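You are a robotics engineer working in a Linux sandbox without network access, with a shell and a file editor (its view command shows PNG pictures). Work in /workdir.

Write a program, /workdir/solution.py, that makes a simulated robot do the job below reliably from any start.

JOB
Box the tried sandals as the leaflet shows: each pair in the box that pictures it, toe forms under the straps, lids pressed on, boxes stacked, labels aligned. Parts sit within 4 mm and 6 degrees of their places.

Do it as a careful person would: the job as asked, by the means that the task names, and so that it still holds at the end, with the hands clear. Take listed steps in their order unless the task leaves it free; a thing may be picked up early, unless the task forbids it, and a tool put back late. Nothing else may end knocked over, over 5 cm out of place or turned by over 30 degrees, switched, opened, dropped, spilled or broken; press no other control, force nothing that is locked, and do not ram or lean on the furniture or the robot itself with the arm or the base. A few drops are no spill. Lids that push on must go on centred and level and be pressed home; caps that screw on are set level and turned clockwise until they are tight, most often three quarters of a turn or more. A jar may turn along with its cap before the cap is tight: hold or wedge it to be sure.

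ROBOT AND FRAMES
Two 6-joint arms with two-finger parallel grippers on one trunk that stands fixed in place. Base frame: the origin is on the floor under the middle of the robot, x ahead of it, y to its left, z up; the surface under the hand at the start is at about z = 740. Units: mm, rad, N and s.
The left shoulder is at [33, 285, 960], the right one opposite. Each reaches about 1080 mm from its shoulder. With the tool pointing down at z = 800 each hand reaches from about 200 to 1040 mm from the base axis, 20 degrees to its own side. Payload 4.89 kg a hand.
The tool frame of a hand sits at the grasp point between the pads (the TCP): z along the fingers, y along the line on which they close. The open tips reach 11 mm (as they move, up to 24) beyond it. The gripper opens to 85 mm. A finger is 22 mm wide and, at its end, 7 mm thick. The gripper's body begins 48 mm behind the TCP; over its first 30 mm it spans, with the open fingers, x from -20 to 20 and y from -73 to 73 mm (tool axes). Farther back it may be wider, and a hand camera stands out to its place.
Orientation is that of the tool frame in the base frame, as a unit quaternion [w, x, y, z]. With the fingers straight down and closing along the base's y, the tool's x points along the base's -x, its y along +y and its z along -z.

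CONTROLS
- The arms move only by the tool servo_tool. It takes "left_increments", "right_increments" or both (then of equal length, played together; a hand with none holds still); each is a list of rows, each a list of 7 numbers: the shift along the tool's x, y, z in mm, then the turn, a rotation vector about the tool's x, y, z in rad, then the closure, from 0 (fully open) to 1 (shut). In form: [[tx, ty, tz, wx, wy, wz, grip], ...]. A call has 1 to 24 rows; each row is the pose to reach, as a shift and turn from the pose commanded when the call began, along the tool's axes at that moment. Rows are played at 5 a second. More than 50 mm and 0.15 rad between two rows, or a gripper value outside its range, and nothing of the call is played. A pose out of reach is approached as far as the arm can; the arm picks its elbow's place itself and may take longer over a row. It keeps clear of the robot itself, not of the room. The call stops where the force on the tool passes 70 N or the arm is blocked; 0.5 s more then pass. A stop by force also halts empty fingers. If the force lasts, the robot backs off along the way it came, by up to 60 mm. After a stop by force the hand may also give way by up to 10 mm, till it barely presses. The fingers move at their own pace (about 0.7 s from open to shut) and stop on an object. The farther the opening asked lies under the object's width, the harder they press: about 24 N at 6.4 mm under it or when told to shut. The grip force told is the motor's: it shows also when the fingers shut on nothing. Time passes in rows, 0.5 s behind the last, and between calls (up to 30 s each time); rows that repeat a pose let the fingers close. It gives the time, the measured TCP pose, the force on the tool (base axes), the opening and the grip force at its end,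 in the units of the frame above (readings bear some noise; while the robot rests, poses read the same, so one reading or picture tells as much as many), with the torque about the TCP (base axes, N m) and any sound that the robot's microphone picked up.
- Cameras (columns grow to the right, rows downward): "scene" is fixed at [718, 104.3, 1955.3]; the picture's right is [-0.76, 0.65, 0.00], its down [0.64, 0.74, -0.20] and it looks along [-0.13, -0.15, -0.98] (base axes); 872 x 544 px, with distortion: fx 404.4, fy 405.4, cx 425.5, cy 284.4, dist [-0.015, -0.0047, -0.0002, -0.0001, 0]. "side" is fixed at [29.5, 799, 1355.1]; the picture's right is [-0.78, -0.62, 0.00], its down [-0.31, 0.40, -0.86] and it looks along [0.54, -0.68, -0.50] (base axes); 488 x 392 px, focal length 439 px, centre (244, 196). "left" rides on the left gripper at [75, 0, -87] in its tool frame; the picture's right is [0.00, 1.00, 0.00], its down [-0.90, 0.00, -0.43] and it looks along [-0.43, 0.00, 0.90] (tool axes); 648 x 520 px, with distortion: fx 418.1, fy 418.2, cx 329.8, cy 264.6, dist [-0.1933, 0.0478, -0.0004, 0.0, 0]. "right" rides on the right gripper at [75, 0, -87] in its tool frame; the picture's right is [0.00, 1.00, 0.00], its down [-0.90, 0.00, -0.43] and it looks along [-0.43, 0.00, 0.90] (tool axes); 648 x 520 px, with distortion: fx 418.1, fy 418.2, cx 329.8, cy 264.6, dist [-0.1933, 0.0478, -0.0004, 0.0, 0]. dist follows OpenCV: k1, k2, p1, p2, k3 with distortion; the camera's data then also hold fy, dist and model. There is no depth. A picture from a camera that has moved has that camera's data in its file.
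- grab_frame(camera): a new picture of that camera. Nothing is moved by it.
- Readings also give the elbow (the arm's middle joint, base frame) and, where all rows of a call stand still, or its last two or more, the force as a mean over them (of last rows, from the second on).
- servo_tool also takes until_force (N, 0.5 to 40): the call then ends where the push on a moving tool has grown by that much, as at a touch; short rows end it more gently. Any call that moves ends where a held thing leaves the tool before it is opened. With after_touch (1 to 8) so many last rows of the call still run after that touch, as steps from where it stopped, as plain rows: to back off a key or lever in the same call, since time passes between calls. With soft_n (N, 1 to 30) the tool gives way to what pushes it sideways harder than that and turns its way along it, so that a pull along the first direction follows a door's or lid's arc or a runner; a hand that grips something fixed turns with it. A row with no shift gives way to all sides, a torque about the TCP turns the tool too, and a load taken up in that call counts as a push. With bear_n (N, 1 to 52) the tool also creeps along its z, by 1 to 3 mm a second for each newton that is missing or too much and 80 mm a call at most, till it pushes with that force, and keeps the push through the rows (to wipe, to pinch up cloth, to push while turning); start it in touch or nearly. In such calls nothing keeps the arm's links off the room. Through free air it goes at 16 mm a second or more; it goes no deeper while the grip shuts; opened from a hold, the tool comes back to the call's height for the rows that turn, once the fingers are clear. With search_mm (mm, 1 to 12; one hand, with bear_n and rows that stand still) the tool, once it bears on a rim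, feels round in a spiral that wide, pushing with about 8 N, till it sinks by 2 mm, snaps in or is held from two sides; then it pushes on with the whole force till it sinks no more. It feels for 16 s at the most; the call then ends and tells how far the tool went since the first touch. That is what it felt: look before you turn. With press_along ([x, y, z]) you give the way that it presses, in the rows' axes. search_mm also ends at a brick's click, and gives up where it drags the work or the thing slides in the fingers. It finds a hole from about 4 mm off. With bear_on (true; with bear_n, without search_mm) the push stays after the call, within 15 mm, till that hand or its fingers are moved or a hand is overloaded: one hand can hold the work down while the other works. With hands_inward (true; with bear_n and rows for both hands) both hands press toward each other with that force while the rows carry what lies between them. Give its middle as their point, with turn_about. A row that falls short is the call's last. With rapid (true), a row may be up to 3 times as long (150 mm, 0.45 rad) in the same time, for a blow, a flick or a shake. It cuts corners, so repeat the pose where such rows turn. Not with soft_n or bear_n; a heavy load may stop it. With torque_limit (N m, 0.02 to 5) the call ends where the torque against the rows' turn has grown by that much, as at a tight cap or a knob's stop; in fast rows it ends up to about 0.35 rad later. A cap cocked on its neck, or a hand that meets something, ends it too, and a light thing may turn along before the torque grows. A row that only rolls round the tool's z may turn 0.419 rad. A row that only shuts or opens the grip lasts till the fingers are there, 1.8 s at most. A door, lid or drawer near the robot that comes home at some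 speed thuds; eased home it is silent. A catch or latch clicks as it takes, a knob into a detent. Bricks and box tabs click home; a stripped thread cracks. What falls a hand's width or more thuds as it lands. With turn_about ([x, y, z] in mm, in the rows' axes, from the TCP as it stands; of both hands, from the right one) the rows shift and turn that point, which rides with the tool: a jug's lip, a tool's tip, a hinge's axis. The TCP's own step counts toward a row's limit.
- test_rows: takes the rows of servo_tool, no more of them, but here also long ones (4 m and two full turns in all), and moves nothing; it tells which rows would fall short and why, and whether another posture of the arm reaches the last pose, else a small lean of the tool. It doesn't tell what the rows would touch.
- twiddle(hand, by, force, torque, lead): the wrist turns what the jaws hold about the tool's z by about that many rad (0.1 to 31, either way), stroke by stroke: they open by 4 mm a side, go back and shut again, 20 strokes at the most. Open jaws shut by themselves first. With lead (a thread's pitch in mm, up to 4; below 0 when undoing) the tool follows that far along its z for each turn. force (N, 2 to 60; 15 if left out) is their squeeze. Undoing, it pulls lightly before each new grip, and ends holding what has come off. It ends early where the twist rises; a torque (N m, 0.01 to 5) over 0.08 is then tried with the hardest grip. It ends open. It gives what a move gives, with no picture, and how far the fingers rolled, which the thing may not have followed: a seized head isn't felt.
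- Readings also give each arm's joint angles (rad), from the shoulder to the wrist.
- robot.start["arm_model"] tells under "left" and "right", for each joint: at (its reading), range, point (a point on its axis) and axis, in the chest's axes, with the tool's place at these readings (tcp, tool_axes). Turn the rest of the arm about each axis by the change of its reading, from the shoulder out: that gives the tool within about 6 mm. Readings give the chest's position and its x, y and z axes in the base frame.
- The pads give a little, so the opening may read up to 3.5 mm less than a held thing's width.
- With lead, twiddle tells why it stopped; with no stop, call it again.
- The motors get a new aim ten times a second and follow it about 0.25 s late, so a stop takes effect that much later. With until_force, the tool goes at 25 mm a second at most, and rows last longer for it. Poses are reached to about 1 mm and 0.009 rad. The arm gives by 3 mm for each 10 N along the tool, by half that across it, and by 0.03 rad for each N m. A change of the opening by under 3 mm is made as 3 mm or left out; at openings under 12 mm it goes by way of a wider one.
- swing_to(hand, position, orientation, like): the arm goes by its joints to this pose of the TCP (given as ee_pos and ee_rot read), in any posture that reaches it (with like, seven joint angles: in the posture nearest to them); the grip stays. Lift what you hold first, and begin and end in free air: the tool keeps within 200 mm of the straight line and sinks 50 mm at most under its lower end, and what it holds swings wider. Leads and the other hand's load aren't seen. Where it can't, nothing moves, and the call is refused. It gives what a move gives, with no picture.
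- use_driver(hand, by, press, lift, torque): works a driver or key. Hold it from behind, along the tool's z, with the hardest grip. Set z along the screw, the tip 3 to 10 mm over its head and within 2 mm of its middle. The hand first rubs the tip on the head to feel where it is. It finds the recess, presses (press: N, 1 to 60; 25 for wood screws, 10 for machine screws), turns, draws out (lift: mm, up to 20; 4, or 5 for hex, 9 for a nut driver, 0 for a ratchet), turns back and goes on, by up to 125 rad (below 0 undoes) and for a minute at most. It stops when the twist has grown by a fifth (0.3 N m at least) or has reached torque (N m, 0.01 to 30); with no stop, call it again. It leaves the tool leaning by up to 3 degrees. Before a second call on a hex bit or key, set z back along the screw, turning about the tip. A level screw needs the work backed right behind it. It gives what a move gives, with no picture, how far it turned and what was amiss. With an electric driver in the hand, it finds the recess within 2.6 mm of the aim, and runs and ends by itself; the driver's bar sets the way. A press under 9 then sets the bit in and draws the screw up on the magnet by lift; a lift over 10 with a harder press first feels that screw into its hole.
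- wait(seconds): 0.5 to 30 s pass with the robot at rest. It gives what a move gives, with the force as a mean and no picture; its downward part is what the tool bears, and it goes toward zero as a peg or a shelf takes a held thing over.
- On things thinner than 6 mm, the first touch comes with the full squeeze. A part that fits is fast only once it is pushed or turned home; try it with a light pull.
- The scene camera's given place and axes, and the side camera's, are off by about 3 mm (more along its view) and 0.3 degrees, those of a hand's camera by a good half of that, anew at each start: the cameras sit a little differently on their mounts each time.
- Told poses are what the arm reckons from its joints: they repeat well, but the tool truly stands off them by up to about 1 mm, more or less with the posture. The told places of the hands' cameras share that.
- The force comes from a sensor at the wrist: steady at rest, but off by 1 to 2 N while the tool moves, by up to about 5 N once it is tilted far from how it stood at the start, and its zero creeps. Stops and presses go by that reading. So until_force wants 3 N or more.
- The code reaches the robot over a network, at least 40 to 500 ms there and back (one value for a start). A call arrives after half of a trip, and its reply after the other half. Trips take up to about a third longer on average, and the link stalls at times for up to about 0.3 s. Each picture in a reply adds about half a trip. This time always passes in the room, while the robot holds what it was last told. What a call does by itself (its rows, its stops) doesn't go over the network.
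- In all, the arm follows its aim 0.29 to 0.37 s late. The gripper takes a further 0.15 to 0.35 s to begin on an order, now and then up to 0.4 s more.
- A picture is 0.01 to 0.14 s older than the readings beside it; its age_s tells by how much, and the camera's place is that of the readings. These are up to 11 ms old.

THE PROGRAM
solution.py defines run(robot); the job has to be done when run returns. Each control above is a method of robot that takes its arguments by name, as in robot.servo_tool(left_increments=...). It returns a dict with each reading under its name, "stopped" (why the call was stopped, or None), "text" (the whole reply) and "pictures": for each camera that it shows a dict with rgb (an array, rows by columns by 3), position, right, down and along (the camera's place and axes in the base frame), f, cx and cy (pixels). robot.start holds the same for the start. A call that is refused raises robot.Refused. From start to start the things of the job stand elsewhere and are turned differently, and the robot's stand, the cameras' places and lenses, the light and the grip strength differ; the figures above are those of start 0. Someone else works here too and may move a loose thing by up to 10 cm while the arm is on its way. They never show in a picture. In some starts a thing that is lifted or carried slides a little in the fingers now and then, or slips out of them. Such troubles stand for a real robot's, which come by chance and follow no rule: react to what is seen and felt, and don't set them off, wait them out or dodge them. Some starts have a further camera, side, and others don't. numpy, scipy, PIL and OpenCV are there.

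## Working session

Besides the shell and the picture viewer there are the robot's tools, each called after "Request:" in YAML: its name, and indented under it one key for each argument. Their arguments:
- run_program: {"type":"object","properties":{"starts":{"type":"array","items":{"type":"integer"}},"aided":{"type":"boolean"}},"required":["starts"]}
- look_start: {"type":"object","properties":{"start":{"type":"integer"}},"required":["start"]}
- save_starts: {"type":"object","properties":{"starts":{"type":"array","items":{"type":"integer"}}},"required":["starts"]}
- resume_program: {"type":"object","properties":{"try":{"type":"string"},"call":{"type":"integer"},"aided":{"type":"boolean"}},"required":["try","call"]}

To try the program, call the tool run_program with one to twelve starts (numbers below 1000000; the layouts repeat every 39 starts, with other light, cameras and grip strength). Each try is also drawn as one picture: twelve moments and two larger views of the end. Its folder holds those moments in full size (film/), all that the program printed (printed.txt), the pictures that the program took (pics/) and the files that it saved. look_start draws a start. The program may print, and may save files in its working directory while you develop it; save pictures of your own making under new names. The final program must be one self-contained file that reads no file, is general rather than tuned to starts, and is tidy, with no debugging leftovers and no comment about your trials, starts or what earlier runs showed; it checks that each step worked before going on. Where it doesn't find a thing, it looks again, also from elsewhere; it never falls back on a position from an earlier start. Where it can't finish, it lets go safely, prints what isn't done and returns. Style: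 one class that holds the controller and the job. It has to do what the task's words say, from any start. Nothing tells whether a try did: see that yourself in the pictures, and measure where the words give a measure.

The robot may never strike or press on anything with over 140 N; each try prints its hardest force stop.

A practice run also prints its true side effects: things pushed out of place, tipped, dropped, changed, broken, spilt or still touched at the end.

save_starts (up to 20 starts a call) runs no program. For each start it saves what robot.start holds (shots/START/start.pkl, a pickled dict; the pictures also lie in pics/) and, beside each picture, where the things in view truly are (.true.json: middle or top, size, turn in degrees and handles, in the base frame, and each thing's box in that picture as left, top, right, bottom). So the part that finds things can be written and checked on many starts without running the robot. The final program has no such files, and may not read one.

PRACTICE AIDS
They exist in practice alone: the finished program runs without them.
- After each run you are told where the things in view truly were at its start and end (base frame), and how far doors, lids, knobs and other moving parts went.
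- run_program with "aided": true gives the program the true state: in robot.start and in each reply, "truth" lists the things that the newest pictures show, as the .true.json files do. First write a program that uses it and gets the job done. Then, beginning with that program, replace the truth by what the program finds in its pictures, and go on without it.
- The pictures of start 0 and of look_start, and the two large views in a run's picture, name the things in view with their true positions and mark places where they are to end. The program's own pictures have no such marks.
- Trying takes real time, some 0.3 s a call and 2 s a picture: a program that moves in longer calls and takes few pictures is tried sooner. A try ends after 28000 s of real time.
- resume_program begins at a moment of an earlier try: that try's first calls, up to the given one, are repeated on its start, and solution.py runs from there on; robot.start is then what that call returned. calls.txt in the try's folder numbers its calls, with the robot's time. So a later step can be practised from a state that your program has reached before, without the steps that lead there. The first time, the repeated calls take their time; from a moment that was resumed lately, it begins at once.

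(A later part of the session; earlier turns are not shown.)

```bash
cd /workdir && wc -l sol.py wrap.py && sed -n 1,330p sol.py
```

```text
  972 sol.py
   71 wrap.py
 1043 total
"""Boxes two pairs of sandals with their toe forms, closes the boxes and stacks them.

A pose is (x, y, z, yaw, pitch, roll) in mm and degrees, of the middle of a thing's underside.
A box's x points away from its label, a sandal's toward its toe, a lid's and a toe form's along their length.
"""
import re
from types import SimpleNamespace

import cv2
import numpy as np
from scipy.interpolate import CubicSpline
from scipy.spatial.transform import Rotation

HANDS = ('left', 'right')
SIDE = {'left': 1, 'right': -1}
DOWN = np.diag([-1.0, 1.0, -1.0])
CAMERA = np.array([75.0, 0.0, -87.0])

BOARD = 749.0
BOX_FLOOR, BOX_HEIGHT, LID_SEAT, LID_HEIGHT = 4.0, 96.0, 70.0, 28.0
FORM_START, FORM_HOME, FORM_OUTWARD = -58.0, 24.0, 1.6
PUSH_LEAD = 42.7
LEAN = 10.0

# How far a fit may stray from its guess, in each part of the pose.
FREE = (15, 15, 12, 10, 10, 10)
LEVEL = (15, 15, 0.01, 10, 0.01, 0.01)


def vec(*values):
    return np.array(values, float)


def unit(vector):
    return vector / np.linalg.norm(vector)


def turn(yaw=0.0, pitch=0.0, roll=0.0):
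    return Rotation.from_euler('ZYX', [yaw, pitch, roll], degrees=True).as_matrix()


def frame(point, axes):
    return np.append(point, Rotation.from_matrix(axes).as_euler('ZYX', degrees=True))


def world(pose, points):
    return np.asarray(points, float) @ turn(*pose[3:]).T + pose[:3]


def compose(parent, pose):
    return frame(world(parent, pose[:3]), turn(*parent[3:]) @ turn(*pose[3:]))


def relative(parent, pose):
    axes = turn(*parent[3:]).T
    return frame(axes @ (pose[:3] - parent[:3]), axes @ turn(*pose[3:]))


def facing(shape, pose, yaw):
    """The pose, turned by half where the shape looks the same that way and its x then lies nearer to the yaw."""
    flip = shape.period == 180 and abs(wrap(pose[3] - yaw)) > 90
    return compose(pose, vec(0, 0, 0, 180 * flip, 0, 0))


def tilt(pose):
    return np.degrees(np.arccos(min(turn(*pose[3:])[2, 2], 1)))


def apart(first, second):
    return np.linalg.norm(first[:2] - second[:2])


def wrap(angle, period=360.0):
    return (angle + period / 2) % period - period / 2


def ramp(values, low, high):
    return np.clip((values - low) / (high - low), 0, 1)


def rectangle(length, width, z):
    return vec((1, 1, 1), (-1, 1, 1), (-1, -1, 1), (1, -1, 1)) * (length / 2, width / 2, z)


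def oval(length, width, z):
    angles = np.linspace(0, 2 * np.pi, 48, endpoint=False)
    circle = np.column_stack([np.cos(angles), np.sin(angles), 0 * angles])
    return np.sign(circle) * np.abs(circle) ** 0.6 * (length / 2, width / 2, 0) + (0, 0, z)


def footbed(x):
    return np.interp(x, (-55, 20), (15.4, 11.7))


def on_footbed(x, y, yaw):
    """The pose of a toe form in its sandal's frame."""
    heel, toe = footbed(x - 25), footbed(x + 25)
    return vec(x, y, (heel + toe) / 2 + 0.4, yaw, np.degrees((heel - toe) / 50), 0)


def tip_length(opening):
    return np.sqrt(57.5 ** 2 - (opening / 2 - 5.5) ** 2) - 33


# Shares from 0 to 1, by log(red / green), log(blue / green) and log(green), all taken against the boxes' grey.
COLOURS = {
    'navy': lambda u, v, g: (np.maximum(ramp(v, 0.05, 0.12), ramp(-g, 0.9, 1.3) * ramp(v, -0.16, -0.08))
                             * ramp(u, -0.4, -0.25) * ramp(-u, -0.25, -0.15)),
    'grey': lambda u, v, g: ramp(-np.abs(u / 2 - v - 0.03), -0.2, -0.14) * ramp(g, -1.5, -1.1),
    'beige': lambda u, v, g: ramp(u / 2 - v, 0.03, 0.06) * ramp(v - u / 2, -0.24, -0.16) * ramp(g, -1.1, -0.7),
    'sole': lambda u, v, g: ramp(u, 0.22, 0.32) * ramp(-v - u, -0.1, 0.05),
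    'coral': lambda u, v, g: ramp(u, 0.35, 0.5) * ramp(u + v, 0.1, 0.3),
    'teal': lambda u, v, g: ramp(-u, 0.2, 0.35),
}


def colour(name, tone):
    return COLOURS[name](*np.moveaxis(tone, -1, 0))


def sandal_shape(strap, foot):
    """The shape of the left (foot 1) or right (foot -1) sandal of a pair, built round its stitch line."""
    knots = vec((-110.9, 6.0), (-83.5, 20.2), (-66.8, 21.5), (-14.9, 26.7), (2.4, 29.2), (36.6, 32.8), (69.6, 29.3),
                (85.0, 23.2), (110.9, -12.5), (94.3, -26.9), (52.9, -31.9), (44.9, -32.0), (29.0, -27.3),
                (-23.1, -16.0), (-49.5, -19.3), (-83.1, -19.7), (-91.1, -19.2), (-110.3, -7.5), (-110.9, 6.0))
    run = np.append(0, np.cumsum(np.linalg.norm(np.diff(knots, axis=0), axis=1)))
    spline = CubicSpline(run, knots * (1 if strap == 'coral' else 230 / 239), bc_type='periodic')
    marks = np.linspace(0, run[-1], 120, endpoint=False)

    def outline(margin):
        x, y = (spline(marks) + margin * spline(marks, 1)[:, ::-1] * (-1, 1)).T
        return np.column_stack([x, y * foot, footbed(x)])

    if strap == 'coral':
        crown, grasp = rectangle(56, 40, 45) + (35, 0, 0), vec(35.5, 0, 49, 90 + 4 * foot, 0, 0)
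        soft, width = 70.3, 62.8
    else:
        crown, grasp = oval(22, 22, 47) + (32, 0, 0), vec(31, 3 * foot, 49, 90 - 1.2 * foot, 0, 0)
        soft, width = 43.2, 38.4
    return SimpleNamespace(
        name=f"{strap} {'left' if foot > 0 else 'right'} sandal", foot=foot, period=360, proof=0.42,
        rough=('footbed', outline(4.5)), fine=('stitch', outline(0)), grasp=grasp, width=width, squeeze=width - 8, opening=85,
        soft=soft, play=(1, 6, 4, 3, 1.5, 5),
        layers=[('sole', 0.4, outline(-1), 0), ('sole', -0.3, outline(13), 2), (strap, 0.3, crown, 0)])


def squashed(shape, width):
    """The shape as it looks in the fingers, which shorten a soft thing."""
    if not shape.soft:
        return shape
    middle, scale = vec(shape.grasp[0], 0, 0), vec(width / shape.soft, 1, 1)
    rough, fine = ((cue, middle + (points - middle) * scale) for cue, points in (shape.rough, shape.fine))
    return SimpleNamespace(**{**vars(shape), 'rough': rough, 'fine': fine})


def plain_shape(name, cue, rings, **more):
    outline = (cue, np.vstack(rings))
    return SimpleNamespace(name=name, period=180, rough=outline, fine=outline, **more)


# A shape's layers are (colour, weight, outline, stroke or 0 to fill); proof is the share of its outline a fit must find.
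BOX = plain_shape('box', 'lining', [rectangle(295.4, 169.2, 82)], proof=0.6,
                  grasp=vec(0, -86, 70, 0, 0, 0), width=3, squeeze=0, opening=26, soft=None, play=(6, 3, 6, 2, 5, 5),
                  layers=[('navy', 0.3, rectangle(298, 172, 96), 1), ('grey', 0.5, rectangle(268, 146, 96), 3),
                          ('grey', -0.2, rectangle(298, 172, 96), 1)])
WALLS = plain_shape('box', 'outside', [rectangle(300, 174, 0), rectangle(300, 174, BOX_HEIGHT)])
LID = plain_shape('lid', 'outside', [rectangle(306.4, 180.4, 0), rectangle(306.4, 180.4, LID_HEIGHT)], proof=0.65,
                  layers=[('navy', 0.3, rectangle(296, 170, 28), 0), ('navy', 0.4, rectangle(296, 170, 28), 2),
                          ('navy', -0.3, rectangle(326, 200, 28), 2)])
CLOSED = SimpleNamespace(**{**vars(LID), 'name': 'closed box', 'proof': 0.45})
FORM = plain_shape('toe form', 'form',
                   [oval(70 - inset, 41.3 - inset, z) for inset, z in ((0, 2.5), (0, 7), (4.5, 14), (7.5, 17), (15, 18))],
                   proof=0.6, grasp=vec(0, 0, 17.5, 90, 0, 0), width=68.3, squeeze=64, opening=83, soft=69, play=(0.3, 6, 3, 1, 0.5, 1),
                   layers=[('beige', 0.55, oval(60, 31, 13), 0), ('beige', -0.45, oval(86, 57, 13), 2)])
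TUCKED_FORM = plain_shape('toe form', 'shaded', [FORM.fine[1]])


class Packer:
    """Controls the robot and does the job."""

    def __init__(self, robot):
        self.robot = robot
        self.state = robot.start
        self.aim = {hand: self.tool(hand) for hand in HANDS}
        self.opening = {hand: 85.3 for hand in HANDS}
        self.mount = {hand: np.zeros(6) for hand in HANDS}
        self.white = {hand: vec(0.04, -0.07, 5.0) for hand in HANDS}
        self.ceiling = BOARD + BOX_HEIGHT + 2
        self.coral = self.lagoon = None
        self.overview = []
        self.settled = []
        self.load = None
        self.lid_route = []
        self.lid_fast = False

    # Arms

    def tool(self, hand):
        w, x, y, z = self.state[hand + '_ee_rot']
        return vec(*self.state[hand + '_ee_pos']), Rotation.from_quat([x, y, z, w]).as_matrix()

    def force(self, hand):
        return vec(*self.state[hand + '_force'])

    @staticmethod
    def heading(hand, point):
        """The tool's yaw at which the wrist is in the middle of its range."""
        x, y = point[0] - 60, point[1] - 420 * SIDE[hand]
        return np.degrees(np.arctan2(y, x) + SIDE[hand] * np.arcsin(133 / max(np.hypot(x, y), 140)))

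    def reachable(self, hand, point, axes=DOWN):
        """The point, drawn toward the arm's base as far as the reach demands."""
        point = vec(*point)
        while True:
            x, y, z = point - 242 * axes[:, 2] - (60, 420 * SIDE[hand], 960)
            if np.hypot(np.sqrt(max(x * x + y * y - 133 ** 2, 100 ** 2)) - 100, z) < 800:
                return point
            point -= turn(self.heading(hand, point)) @ vec(4, 0, 0)

    def line(self, hand, start, goal, step=40.0, count=1):
        """Tool poses from start to goal, turning the way round that the wrist allows."""
        ends = [frame(point, axes @ DOWN) for point, axes in (start, goal)]
        for end in ends:
            end[3] = self.heading(hand, end) + wrap(end[3] - self.heading(hand, end))
        change = ends[1] - ends[0]
        count = int(np.ceil(max(count, np.linalg.norm(change[:3]) / step, np.linalg.norm(change[3:]) / 7.5)))
        poses = [ends[0] + change * k / count for k in range(1, count + 1)]
        return [(pose[:3], turn(*pose[3:]) @ DOWN) for pose in poses]

    def row(self, hand, shift, rotation):
        axes = self.aim[hand][1]
        closure = np.clip(1 - self.opening[hand] / 85.3, 0, 1)
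        return [float(value) for value in (*axes.T @ shift, *axes.T @ rotation, closure)]

    def servo(self, rows, **options):
        try:
            self.state = self.robot.servo_tool(**{hand + '_increments': rows[hand] for hand in rows}, **options)
        except self.robot.Refused as refusal:
            raise RuntimeError(f'a move was refused: {refusal}') from refusal
        for sound in re.findall(r'\b(snap|pop)\b', self.state['text']):
            self.lid_fast = sound == 'snap'
        for hand in rows:
            point, axes = self.tool(hand)
            force = self.force(hand)
            self.aim[hand] = point - vec(0.15, 0.15, 0.3) * force * (np.abs(force) > 3), axes
        if self.state['stopped'] and 'until_force' not in options:
            raise RuntimeError(self.state['stopped'])

    def play(self, paths, **options):
        """Follows a path with each hand named; tells whether a touch ended it early."""
        length = max(map(len, paths.values()))
        size = int(np.ceil(length / np.ceil(length / 24)))
        for first in range(0, length, size):
            parts = {hand: path[first:first + size] for hand, path in paths.items()}
            self.servo({hand: [self.row(hand, point - self.aim[hand][0],
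                                        Rotation.from_matrix(axes @ self.aim[hand][1].T).as_rotvec())
                               for point, axes in part] for hand, part in parts.items()}, **options)
            if self.state['stopped']:
                return True
        return False

    def move(self, goals, step=40.0, **options):
        count = max(len(self.line(hand, self.aim[hand], goal, step)) for hand, goal in goals.items())
        paths = {hand: self.line(hand, self.aim[hand], goal, step, count) for hand, goal in goals.items()}
        return self.play({hand: path + path[-1:] for hand, path in paths.items()}, **options)

    def travel(self, goals, hanging=25.0):
        """Goes up, across and down, so that what hangs under the tool passes over everything."""
        def lifted(hand, point, axes):
            height = self.ceiling + hanging + 18
            return (self.reachable(hand, (*point[:2], height), axes) if point[2] < height else point), axes

        routes = {hand: [self.aim[hand], lifted(hand, *self.aim[hand]), lifted(hand, *goal), goal] for hand, goal in goals.items()}
        step = 30.0 if self.load else 45.0
        paths = {hand: [] for hand in goals}
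        for leg in range(3):
            count = max(len(self.line(hand, *route[leg:leg + 2], step)) for hand, route in routes.items())
            for hand, route in routes.items():
                paths[hand] += self.line(hand, *route[leg:leg + 2], step, count)
        self.play({hand: path + path[-1:] * 3 for hand, path in paths.items()})

    def set_opening(self, hands, opening):
        for hand in hands:
            self.opening[hand] = opening
        self.play({hand: [self.aim[hand]] * 3 for hand in hands})

    def park(self, *hands):
        goals = {hand: (vec(330, 560 * SIDE[hand], 1080), DOWN) for hand in hands}
        goals = {hand: goal for hand, goal in goals.items() if np.linalg.norm(self.aim[hand][0] - goal[0]) > 10}
        if goals:
            self.travel(goals)

    # Pictures

    def picture(self, hand):
        """A hand camera's picture as logarithmic tones, with the fingers blanked out."""
        shot = self.robot.grab_frame(camera=hand)['pictures'][hand]
        left, _, right = np.linalg.svd(vec(shot['right'], shot['down'], shot['along']))
        red, green, blue = np.log(cv2.GaussianBlur(shot['rgb'].astype(np.float32), (0, 0), 0.7) + 4).transpose(2, 0, 1)
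        view = SimpleNamespace(hand=hand, origin=vec(*shot['position']), axes=left @ right,
                               focal=vec(shot['f'], shot.get('fy', shot['f'])), centre=vec(shot['cx'], shot['cy']),
                               lens=shot.get('dist', [0] * 5), tone=np.dstack([red - green, blue - green, green]))
        point, axes = self.tool(hand)
        gap, tip = self.state[hand + '_width'] / 2, tip_length(self.state[hand + '_width'])
        pad = (gap - 2, tip + 2), (gap + 9, tip + 2), (gap - 2, tip - 42), (gap + 14, tip - 42)
        link = (gap - 2, tip - 40), (gap + 22, tip - 40), (66, -66), (gap / 2, -66)
        hidden = np.zeros(green.shape, np.uint8)
        for side in (1, -1):
            for half, section in ((12, pad), (14, link)):
                corners = vec(*[(x, side * y, z) for x in (-half, half) for y, z in section])
                pixels = np.clip(self.project(view, point + corners @ axes.T), -3000, 3000)
                cv2.fillConvexPoly(hidden, cv2.convexHull(pixels.astype(np.int32)), 1)
        view.tone[hidden > 0] = np.nan
        return view

    def look_from(self, hand, camera, yaw):
        self.park(*(other for other in HANDS if other != hand))
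        axes = turn(yaw) @ DOWN
        point = camera - axes @ CAMERA
        point[2] = max(point[2], self.ceiling + 43)
        self.travel({hand: (self.reachable(hand, point), axes)})
        return self.picture(hand)

    def look_at(self, hand, point, distance, yaw):
        distance = max(distance, self.ceiling + 130 - point[2])
        return self.look_from(hand, point[:3] + turn(yaw) @ vec(-0.22, 0, 1) * distance, yaw)

    def rays(self, view, points):
        local = world(self.mount[view.hand], (points - view.origin) @ view.axes.T)
        return local[..., :2] / np.maximum(local[..., 2:], 1)
```

```bash
cd /workdir && sed -n 330,680p sol.py
```

```text
        return local[..., :2] / np.maximum(local[..., 2:], 1)

    def project(self, view, points):
        rays = self.rays(view, points)
        k1, k2, p1, p2, k3 = view.lens
        square = np.minimum((rays ** 2).sum(-1, keepdims=True), 2.0)
        bent = rays * (1 + square * (k1 + square * (k2 + square * k3)) + 2 * rays @ vec([p2], [p1])) + square * (p2, p1)
        return bent * view.focal + view.centre

    def sample(self, view, pixels):
        maps = pixels.reshape(len(pixels), -1, 2).astype(np.float32)
        tone = cv2.remap(view.tone, maps, None, cv2.INTER_LINEAR, borderValue=(np.nan,) * 3)
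        return tone.reshape(*pixels.shape[:-1], 3) - self.white[view.hand]

    def patch(self, view, pose, half_length, half_width, z):
        """The tones that a picture shows on a level rectangle in a thing's frame."""
        x, y = np.meshgrid(np.arange(-half_length, half_length, 4), np.arange(-half_width, half_width, 4))
        return self.sample(view, self.project(view, world(pose, np.dstack([x, y, 0 * x + z]))))

    @staticmethod
    def evidence(cue, tone):
        """Strength of a cue along profiles that run outward across an outline; 1 is just enough."""
        def at(shift):
            return tone[:, 4 + shift:tone.shape[1] - 4 + shift]

        lighter = (np.exp(at(1)[..., 2]) - np.exp(at(-1)[..., 2])) / 0.06
        if cue == 'outside':
            warmer = np.maximum((at(1) - at(-1)) @ vec(0.5, -1, 0) / 0.12, 0) ** 0.3
            return np.maximum(lighter, warmer) * colour('navy', at(-2)) * (1 - colour('navy', at(3)))
        if cue == 'lining':
            return -lighter * colour('navy', at(2)) * (1 - colour('navy', at(-3)))
        if cue == 'stitch':
            inner, middle, outer = (np.exp(at(shift) @ vec(0, 1, 1)) for shift in (-2, 0, 2))
            return (2 * middle / (inner + outer) - 1) / 0.06 * colour('sole', at(-4)) * colour('sole', (at(3) + at(4)) / 2)
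        uncovered = 1 - np.maximum(colour('coral', at(4)), colour('teal', at(4)))
        if cue == 'footbed':
            return (at(-1) - at(1))[..., 0] / 0.05 * colour('sole', at(-3)) * (1 - colour('sole', at(4))) * uncovered
        if cue == 'shaded':
            bare = 1 - np.maximum.reduce([colour(name, at(-4)) for name in ('sole', 'coral', 'teal')])
            return (at(-1) - at(1)) @ vec(0, 1, 1) / 0.1 * bare * uncovered
        step = (at(1) + at(2) - at(-1) - at(-2)) @ vec(0.25, -0.5, 0)
        warmth = at(-4) @ vec(0.5, -1, 0)
        inside = ramp(warmth, 0.03, 0.06) * np.where(step > 0, ramp(-warmth, -0.32, -0.25), ramp(-warmth, -0.2, -0.15))
        return np.abs(step) / 0.035 * inside * (1 - colour('beige', at(4))) * uncovered

    def trace(self, view, cue, corners, pose, reach):
        """Points of an outline that a picture shows, their normals and pixels there, and how many were in view."""
        rays = self.rays(view, world(pose, corners)).astype(np.float32)
        order = cv2.convexHull(rays, returnPoints=False)[:, 0] if cue in ('outside', 'form', 'shaded') else np.arange(len(rays))
        sense = np.sign(cv2.contourArea(rays[order], oriented=True))
        order = np.append(order, order[0])
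        run = np.append(0, np.cumsum(np.linalg.norm(np.diff(rays[order], axis=0), axis=1)))
        marks = np.linspace(0, run[-1], int(np.clip(run[-1] / 0.012, 50, 900)), endpoint=False)
        points, ahead = (np.column_stack([np.interp(marks + lead, run, axis) for axis in corners[order].T]) for lead in (0, 0.001))
        pixels = self.project(view, world(pose, points))
        along = self.project(view, world(pose, ahead)) - pixels
        along /= np.linalg.norm(along, axis=1, keepdims=True) + 1e-9
        normals = along[:, ::-1] * (sense, -sense)
        offsets = np.arange(-reach - 5, reach + 6)
        grid = (pixels[:, None, None] + offsets[:, None, None] * normals[:, None, None]
                + np.arange(-3, 4)[:, None] * along[:, None, None])
        strength = self.evidence(cue, self.sample(view, grid).mean(2))
        in_view = np.isfinite(strength[:, reach + 1]).sum()
        strength = np.nan_to_num(strength)
        inner = strength[:, 1:-1]
        peaks = np.where((inner > 1) & (inner >= strength[:, :-2]) & (inner >= strength[:, 2:]), inner, 0)
        best = 1 + np.argmax(np.sqrt(peaks) / (1 + (offsets[5:-5] / reach) ** 2), axis=1)
        before, peak, after = (strength[np.arange(len(best)), best + k] for k in (-1, 0, 1))
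        shift = best - reach - 1 + (after - before) / np.maximum(4 * peak - 2 * before - 2 * after, 1e-6)
        found = peaks.any(1)
        return points[found], normals[found], (pixels + shift[:, None] * normals)[found], in_view

    def fit(self, shape, guess, views, slack, calibrate=False):
        """The pose that lays a shape's outline on the pictures, and the least share of it that one of them bears out."""
        hand = views[0].hand
        start = np.append(np.zeros(6), self.mount[hand] if calibrate else [])
        stiffness = np.diag(1 / vec(*slack, 2, 2, 2, 0.25, 0.25, 0.25)[:len(start)] ** 2)

        def errors(values):
            if calibrate:
                self.mount[hand] = values[6:]
            pose = compose(guess, values[:6])
            return [((self.project(view, world(pose, points)) - seen) * normals).sum(1)
                    for view, points, normals, seen, _ in matches]

        values = start
        for reach in (20, 14, 9, 6, 4, 3, 3):
            outline = shape.rough if reach > 5 else shape.fine
            matches = [(view, *self.trace(view, *outline, compose(guess, values[:6]), reach)) for view in views]
            for scale in (reach / 3, reach / 6):
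                error, *nudged = (np.concatenate(errors(values + 0.01 * nudge)) for nudge in np.eye(len(values) + 1)[:, 1:])
                slopes = (np.array(nudged) - error) / 0.01
                weighted = slopes * 0.25 / (1 + (error / scale) ** 2)
                values = values - np.linalg.solve(weighted @ slopes.T + stiffness, weighted @ error + stiffness @ (values - start))
        shares = [np.sum(np.abs(error) < 1.2) / max(match[-1], 30) for error, match in zip(errors(values), matches)]
        return compose(guess, values[:6]), min(shares)

    def measure(self, shape, guess, views, floor, rigour=1.0):
        """The pose of a thing near a guess, made exact where it lies level on the floor given; None if it isn't there."""
        free, free_proof = self.fit(shape, guess, views, FREE)
        pose, proof = max((self.fit(shape, vec(*start[:2], floor, start[3], 0, 0), views, LEVEL) for start in (guess, free)),
                          key=lambda result: result[1])
        doubt = 0.6 if shape is FORM and floor > BOARD + 10 else 0.85 if shape in (FORM, CLOSED) else 1
        if (tilt(free) > 2 or abs(free[2] - floor) > 3.5) and proof < doubt * free_proof:
            pose = free
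        return pose if max(proof, free_proof) > rigour * shape.proof else None

    def search(self, shape, views, centre, radius):
        """Level poses round a centre, at its height, where the pictures show a shape's colours; the best first."""
        cell = 3.0
        span = np.arange(-radius - 165, radius + 166, cell)
        ground = np.stack([*np.meshgrid(centre[0] + span, centre[1] + span), np.full((len(span),) * 2, centre[2])], -1)
        charts = []
        for name, _, corners, _ in shape.layers:
            points = ground + (0, 0, corners[:, 2].mean())
            total, weights = 0, 1e-4
            for view in views:
                share = colour(name, self.sample(view, self.project(view, points)))
                steep = ((view.origin[2] - points[..., 2]) / np.linalg.norm(view.origin - points, axis=-1)) ** 8
                total, weights = total + np.nan_to_num(2 * share - 1) * steep, weights + np.isfinite(share) * steep
            charts.append((total / weights).astype(np.float32))
        best, best_yaw = np.full(ground.shape[:2], -1.0), np.zeros(ground.shape[:2])
        for yaw in range(0, shape.period, 10 if shape is FORM else 5):
            score = 0
            for chart, (_, weight, corners, stroke) in zip(charts, shape.layers):
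                half = int(np.linalg.norm(corners[:, :2], axis=1).max() / cell) + 3
                stencil = np.zeros((2 * half + 1,) * 2, np.float32)
                drawn = [np.round(((corners @ turn(yaw).T)[:, :2] / cell + half) * 16).astype(np.int32)]
                if stroke:
                    cv2.polylines(stencil, drawn, True, 1, stroke, shift=4)
                else:
                    cv2.fillPoly(stencil, drawn, 1, shift=4)
                score = score + weight * cv2.filter2D(chart, -1, stencil / stencil.sum(), borderType=cv2.BORDER_CONSTANT)
            best_yaw[score > best] = yaw
            best = np.maximum(best, score)
        best[np.abs(ground - centre[:3]).max(-1) > radius] = -1
        poses, enough = [], max(0.4, 0.7 * best.max() if shape is not BOX else 0)
        while len(poses) < 6 and best.max() > enough:
            spot = np.unravel_index(best.argmax(), best.shape)
            poses.append(vec(*ground[spot], best_yaw[spot], 0, 0))
            best[np.linalg.norm(ground - ground[spot], axis=-1) < 0.9 * np.ptp(shape.fine[1][:, 1])] = -1
        return poses

    # Finding things

    def survey(self):
        self.overview = []
        for x, pitch in ((330, 0), (560, 0), (760, -6)):
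            self.travel({hand: (vec(x, 250 * SIDE[hand], 1110), turn(0, pitch) @ DOWN) for hand in HANDS})
            self.overview += [self.picture(hand) for hand in HANDS]

    @staticmethod
    def nearer_hand(pose):
        return 'left' if pose[1] > 0 else 'right'

    def grasp_for(self, hand, shape, pose):
        """The tool's pose in a thing's frame, the other way round where the wrist demands it."""
        grasp = shape.grasp.copy()
        if shape is BOX:
            grasp[1] *= np.sign(-SIDE[hand] * np.cos(np.radians(pose[3])))
        tool = compose(pose, grasp)
        if abs(wrap(tool[3] - self.heading(hand, tool))) > (165 if shape.period == 360 else 90):
            grasp[3] += 180
        return grasp

    def inspect(self, hand, shape, guess):
        """Looks at a thing from close by, and follows it if it lies elsewhere; gives its pose, or None, and the picture."""
        for _ in range(3):
            if shape in (BOX, LID, CLOSED):
                yaw = guess[3] + 90 + 180 * round((self.heading(hand, guess) - guess[3] - 90) / 180)
                view = self.look_at(hand, world(guess, (0, 0, BOX_HEIGHT if shape is BOX else LID_HEIGHT)), 275, yaw)
            else:
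                view = self.look_at(hand, guess, 250, guess[3] + self.grasp_for(hand, shape, guess)[3])
            pose = self.measure(shape, guess, [view], guess[2])
            if pose is None:
                poses = (self.measure(shape, start, [view], guess[2]) for start in self.search(shape, [view], guess, 130))
                pose = next((pose for pose in poses if pose is not None and not self.is_settled(shape, pose)), None)
            if pose is None:
                break
            moved, guess = apart(pose, guess), facing(shape, pose, guess[3])
            if moved < 20:
                return guess, view
        return None, view

    def is_settled(self, shape, pose):
        return any(kind is shape and apart(pose, place) < 35 for kind, place in self.settled)

    def forget(self, shape, pose):
        """Blanks a thing out of the overview."""
        for view in self.overview:
            pixels = np.clip(self.project(view, world(pose, shape.rough[1])), -3000, 3000)
            cv2.fillConvexPoly(view.tone, cv2.convexHull(pixels.astype(np.int32)), (np.nan,) * 3)

    def candidates(self, shape, guess, near, radius):
        """Places to look for a thing: where it should be, where the overview shows one, and so again after a new survey."""
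        if guess is not None:
            yield guess
        for fresh in (False, True):
            if fresh:
                self.survey()
            for level in (BOARD, self.ceiling - BOX_HEIGHT - 2, self.ceiling - 20)[:1 + 2 * fresh]:
                poses = self.search(shape, self.overview, vec(*near[:2], level), radius)
                yield from sorted((pose for pose in poses if not self.is_settled(shape, pose)), key=lambda pose: apart(pose, near))

    def find(self, shape, guess, near, hand=None, radius=700):
        """Gives the hand that saw a thing, its pose and the picture."""
        for place in self.candidates(shape, guess, near, radius):
            looker = hand if hand and apart(place, near) < 150 else self.nearer_hand(place)
            pose, view = self.inspect(looker, shape, place)
            if pose is not None:
                self.forget(shape, pose)
                return looker, facing(shape, pose, (near if guess is None else guess)[3]), view
        raise LookupError(f'no {shape.name} was found')

    def refresh(self, hand, thing):
        """Measures a box or a boxed sandal anew with this hand's camera."""
        thing.pose = self.find(thing.shape, thing.pose, thing.pose, hand, 130)[1]
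        return thing.pose

    def read_label(self, box):
        """Turns a box's frame to have the label at its back; tells how much more coral than teal the label shows."""
        hand = self.nearer_hand(box.pose)
        face = np.stack(np.meshgrid([-150], np.arange(-55, 56), np.arange(15, 70)), -1)[:, 0]
        for half_turn in (0, 180):
            pose = box.pose + (0, 0, 0, half_turn, 0, 0)
            camera = world(pose, (-235, 0, 260)) + (0, 70 * SIDE[hand], 0)
            view = self.look_from(hand, camera, pose[3])
            tone = self.sample(view, self.project(view, world(pose, face)))
            if np.nanmean(colour('navy', tone)) < 0.5:
                box.pose = pose
                return np.nanmean(colour('coral', tone) - colour('teal', tone))
        raise LookupError('no label was found on a box')

    def calibrate(self, hand, box):
        """Learns the camera's colour cast and how it sits on the hand, from views of the empty box."""
        views = []
        box.pose = vec(*box.pose[:2], BOARD, box.pose[3], 0, 0)
        for distance, yaw in ((280, 90), (330, 0), (280, -90), (190, -90)):
            views.append(self.look_at(hand, world(box.pose, (0, 0, BOX_HEIGHT)), distance, box.pose[3] + yaw))
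            box.pose, proof = self.fit(BOX, box.pose, views, LEVEL)
        self.white[hand] += np.nanmedian(self.patch(views[0], box.pose, 100, 50, BOX_FLOOR), (0, 1))
        box.pose, proof = self.fit(BOX, box.pose, views, LEVEL, calibrate=True)
        if proof < 0.6:
            raise RuntimeError('the views of the box do not agree')

    def find_boxes(self):
        self.survey()
        boxes = []
        for guess in self.search(BOX, self.overview, vec(600, 0, BOARD), 620)[:2]:
            guess[3] = wrap(guess[3], 180)
            boxes.append(SimpleNamespace(shape=BOX, pose=guess))
            self.refresh(self.nearer_hand(guess), boxes[-1])
        if len(boxes) < 2:
            raise LookupError('two boxes were not found')
        self.lagoon, self.coral = sorted(boxes, key=self.read_label)
        for hand in HANDS:
            self.calibrate(hand, self.coral)

    # Handling with one hand

    @staticmethod
    def tool_at(pose, rise=0.0):
        return pose[:3] + (0, 0, rise), turn(*pose[3:]) @ DOWN

    def held_pose(self, hand, grasp):
        point, axes = self.tool(hand)
        return compose(frame(point, axes @ DOWN), relative(grasp, np.zeros(6)))

    def holding(self):
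        width = self.state[self.load.hand + '_width']
        return abs(width - self.load.shape.width) < 7 and width > self.opening[self.load.hand] + 1.2

    def pick(self, hand, shape, pose, view):
        """Takes a thing after a last look from just above it."""
        self.opening[hand] = shape.opening
        grasp = self.grasp_for(hand, shape, pose)
        above = compose(pose, grasp)
        self.travel({hand: self.tool_at(vec(*above[:4], 0, 0), 55)})
        pose = self.measure(shape, pose, [view, self.picture(hand)], pose[2], 0.5)
        if pose is None:
            raise RuntimeError(f'the {shape.name} has moved')
        tool = compose(pose, grasp)
        self.move({hand: self.tool_at(compose(tool, vec(0, 0, 45, 0, 0, 0)))})
        self.move({hand: self.tool_at(tool)}, step=5, until_force=6)
        if np.linalg.norm(self.tool(hand)[0] - tool[:3]) > 4:
            raise RuntimeError(f'something is in the way to the {shape.name}')
        self.set_opening([hand], shape.squeeze)
        point, axes = self.tool(hand)
        self.load = SimpleNamespace(hand=hand, shape=shape, source=tool, bias=np.zeros(6),
                                    grasp=relative(pose, frame(point, axes @ DOWN)))
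        self.load.bias = self.load_offset()

    def load_offset(self):
        """How far off its expected pose the held thing appears in a picture; nought where it can't be made out."""
        load = self.load
        if not self.holding():
            raise RuntimeError(f'the {load.shape.name} is not in the fingers')
        view = self.picture(load.hand)
        expected = compose(self.held_pose(load.hand, load.grasp), load.bias)
        pose, proof = self.fit(squashed(load.shape, self.state[load.hand + '_width']), expected, [view], load.shape.play)
        return relative(expected, pose) * (proof > load.shape.proof)

    def check_load(self):
        """Makes up for a slide of the held thing in the fingers."""
        slide = self.load_offset()
        if max(np.linalg.norm(slide[:3]), np.linalg.norm(slide[3:])) > 2.5:
            self.load.grasp = relative(slide, self.load.grasp)

    def set_down(self, goal):
        """Carries the held thing to a goal, correcting for how it sits at each stage, and lets go of it there."""
        load, hand = self.load, self.load.hand
        if load.shape is FORM and abs(wrap(load.grasp[3] - 90)) > 90:
            goal = compose(goal, vec(0, 0, 0, 180, 0, 0))
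        hanging = load.grasp[2] + 8
        hover = self.ceiling + 22 - goal[2]
        self.travel({hand: self.tool_at(compose(goal, load.grasp), hover)}, hanging)
        for _ in range(3):
            self.check_load()
            self.move({hand: self.tool_at(compose(goal, load.grasp), hover)})
            if not self.move({hand: self.tool_at(compose(goal, load.grasp), 9)}, step=5, until_force=5):
                break
            if load.shape is BOX:
                load.grasp[2] = self.tool(hand)[0][2] - goal[2]
                break
            self.move({hand: (self.aim[hand][0] + (0, 0, goal[2] + hover - self.held_pose(hand, load.grasp)[2]), self.aim[hand][1])})
        else:
            raise RuntimeError(f'something is in the way of the {load.shape.name}')
        self.check_load()
        self.move({hand: self.tool_at(compose(goal, load.grasp), 5)}, step=3, until_force=6)
        self.move({hand: self.tool_at(compose(goal, load.grasp), -0.3)}, step=2, until_force=5)
        self.release()

    def release(self):
        load, self.load = self.load, None
        self.set_opening([load.hand], min(load.shape.width + 18, load.shape.opening))

    def recover(self):
        """Puts back what is still held and lifts the hands clear; tells where a lost thing was last held."""
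        lost = None
        if self.lid_route:
            self.return_lid()
        if self.load:
            hand = self.load.hand
            lost = self.held_pose(hand, self.load.grasp)
            if self.holding():
                lost = compose(self.load.source, relative(self.load.grasp, np.zeros(6)))
                self.travel({hand: self.tool_at(self.load.source, 25)}, self.load.grasp[2] + 8)
                self.move({hand: self.tool_at(self.load.source)}, step=4, until_force=5)
            self.release()
        for hand in HANDS:
            self.travel({hand: (self.reachable(hand, (*self.aim[hand][0][:2], max(self.aim[hand][0][2], self.ceiling + 45))),
```

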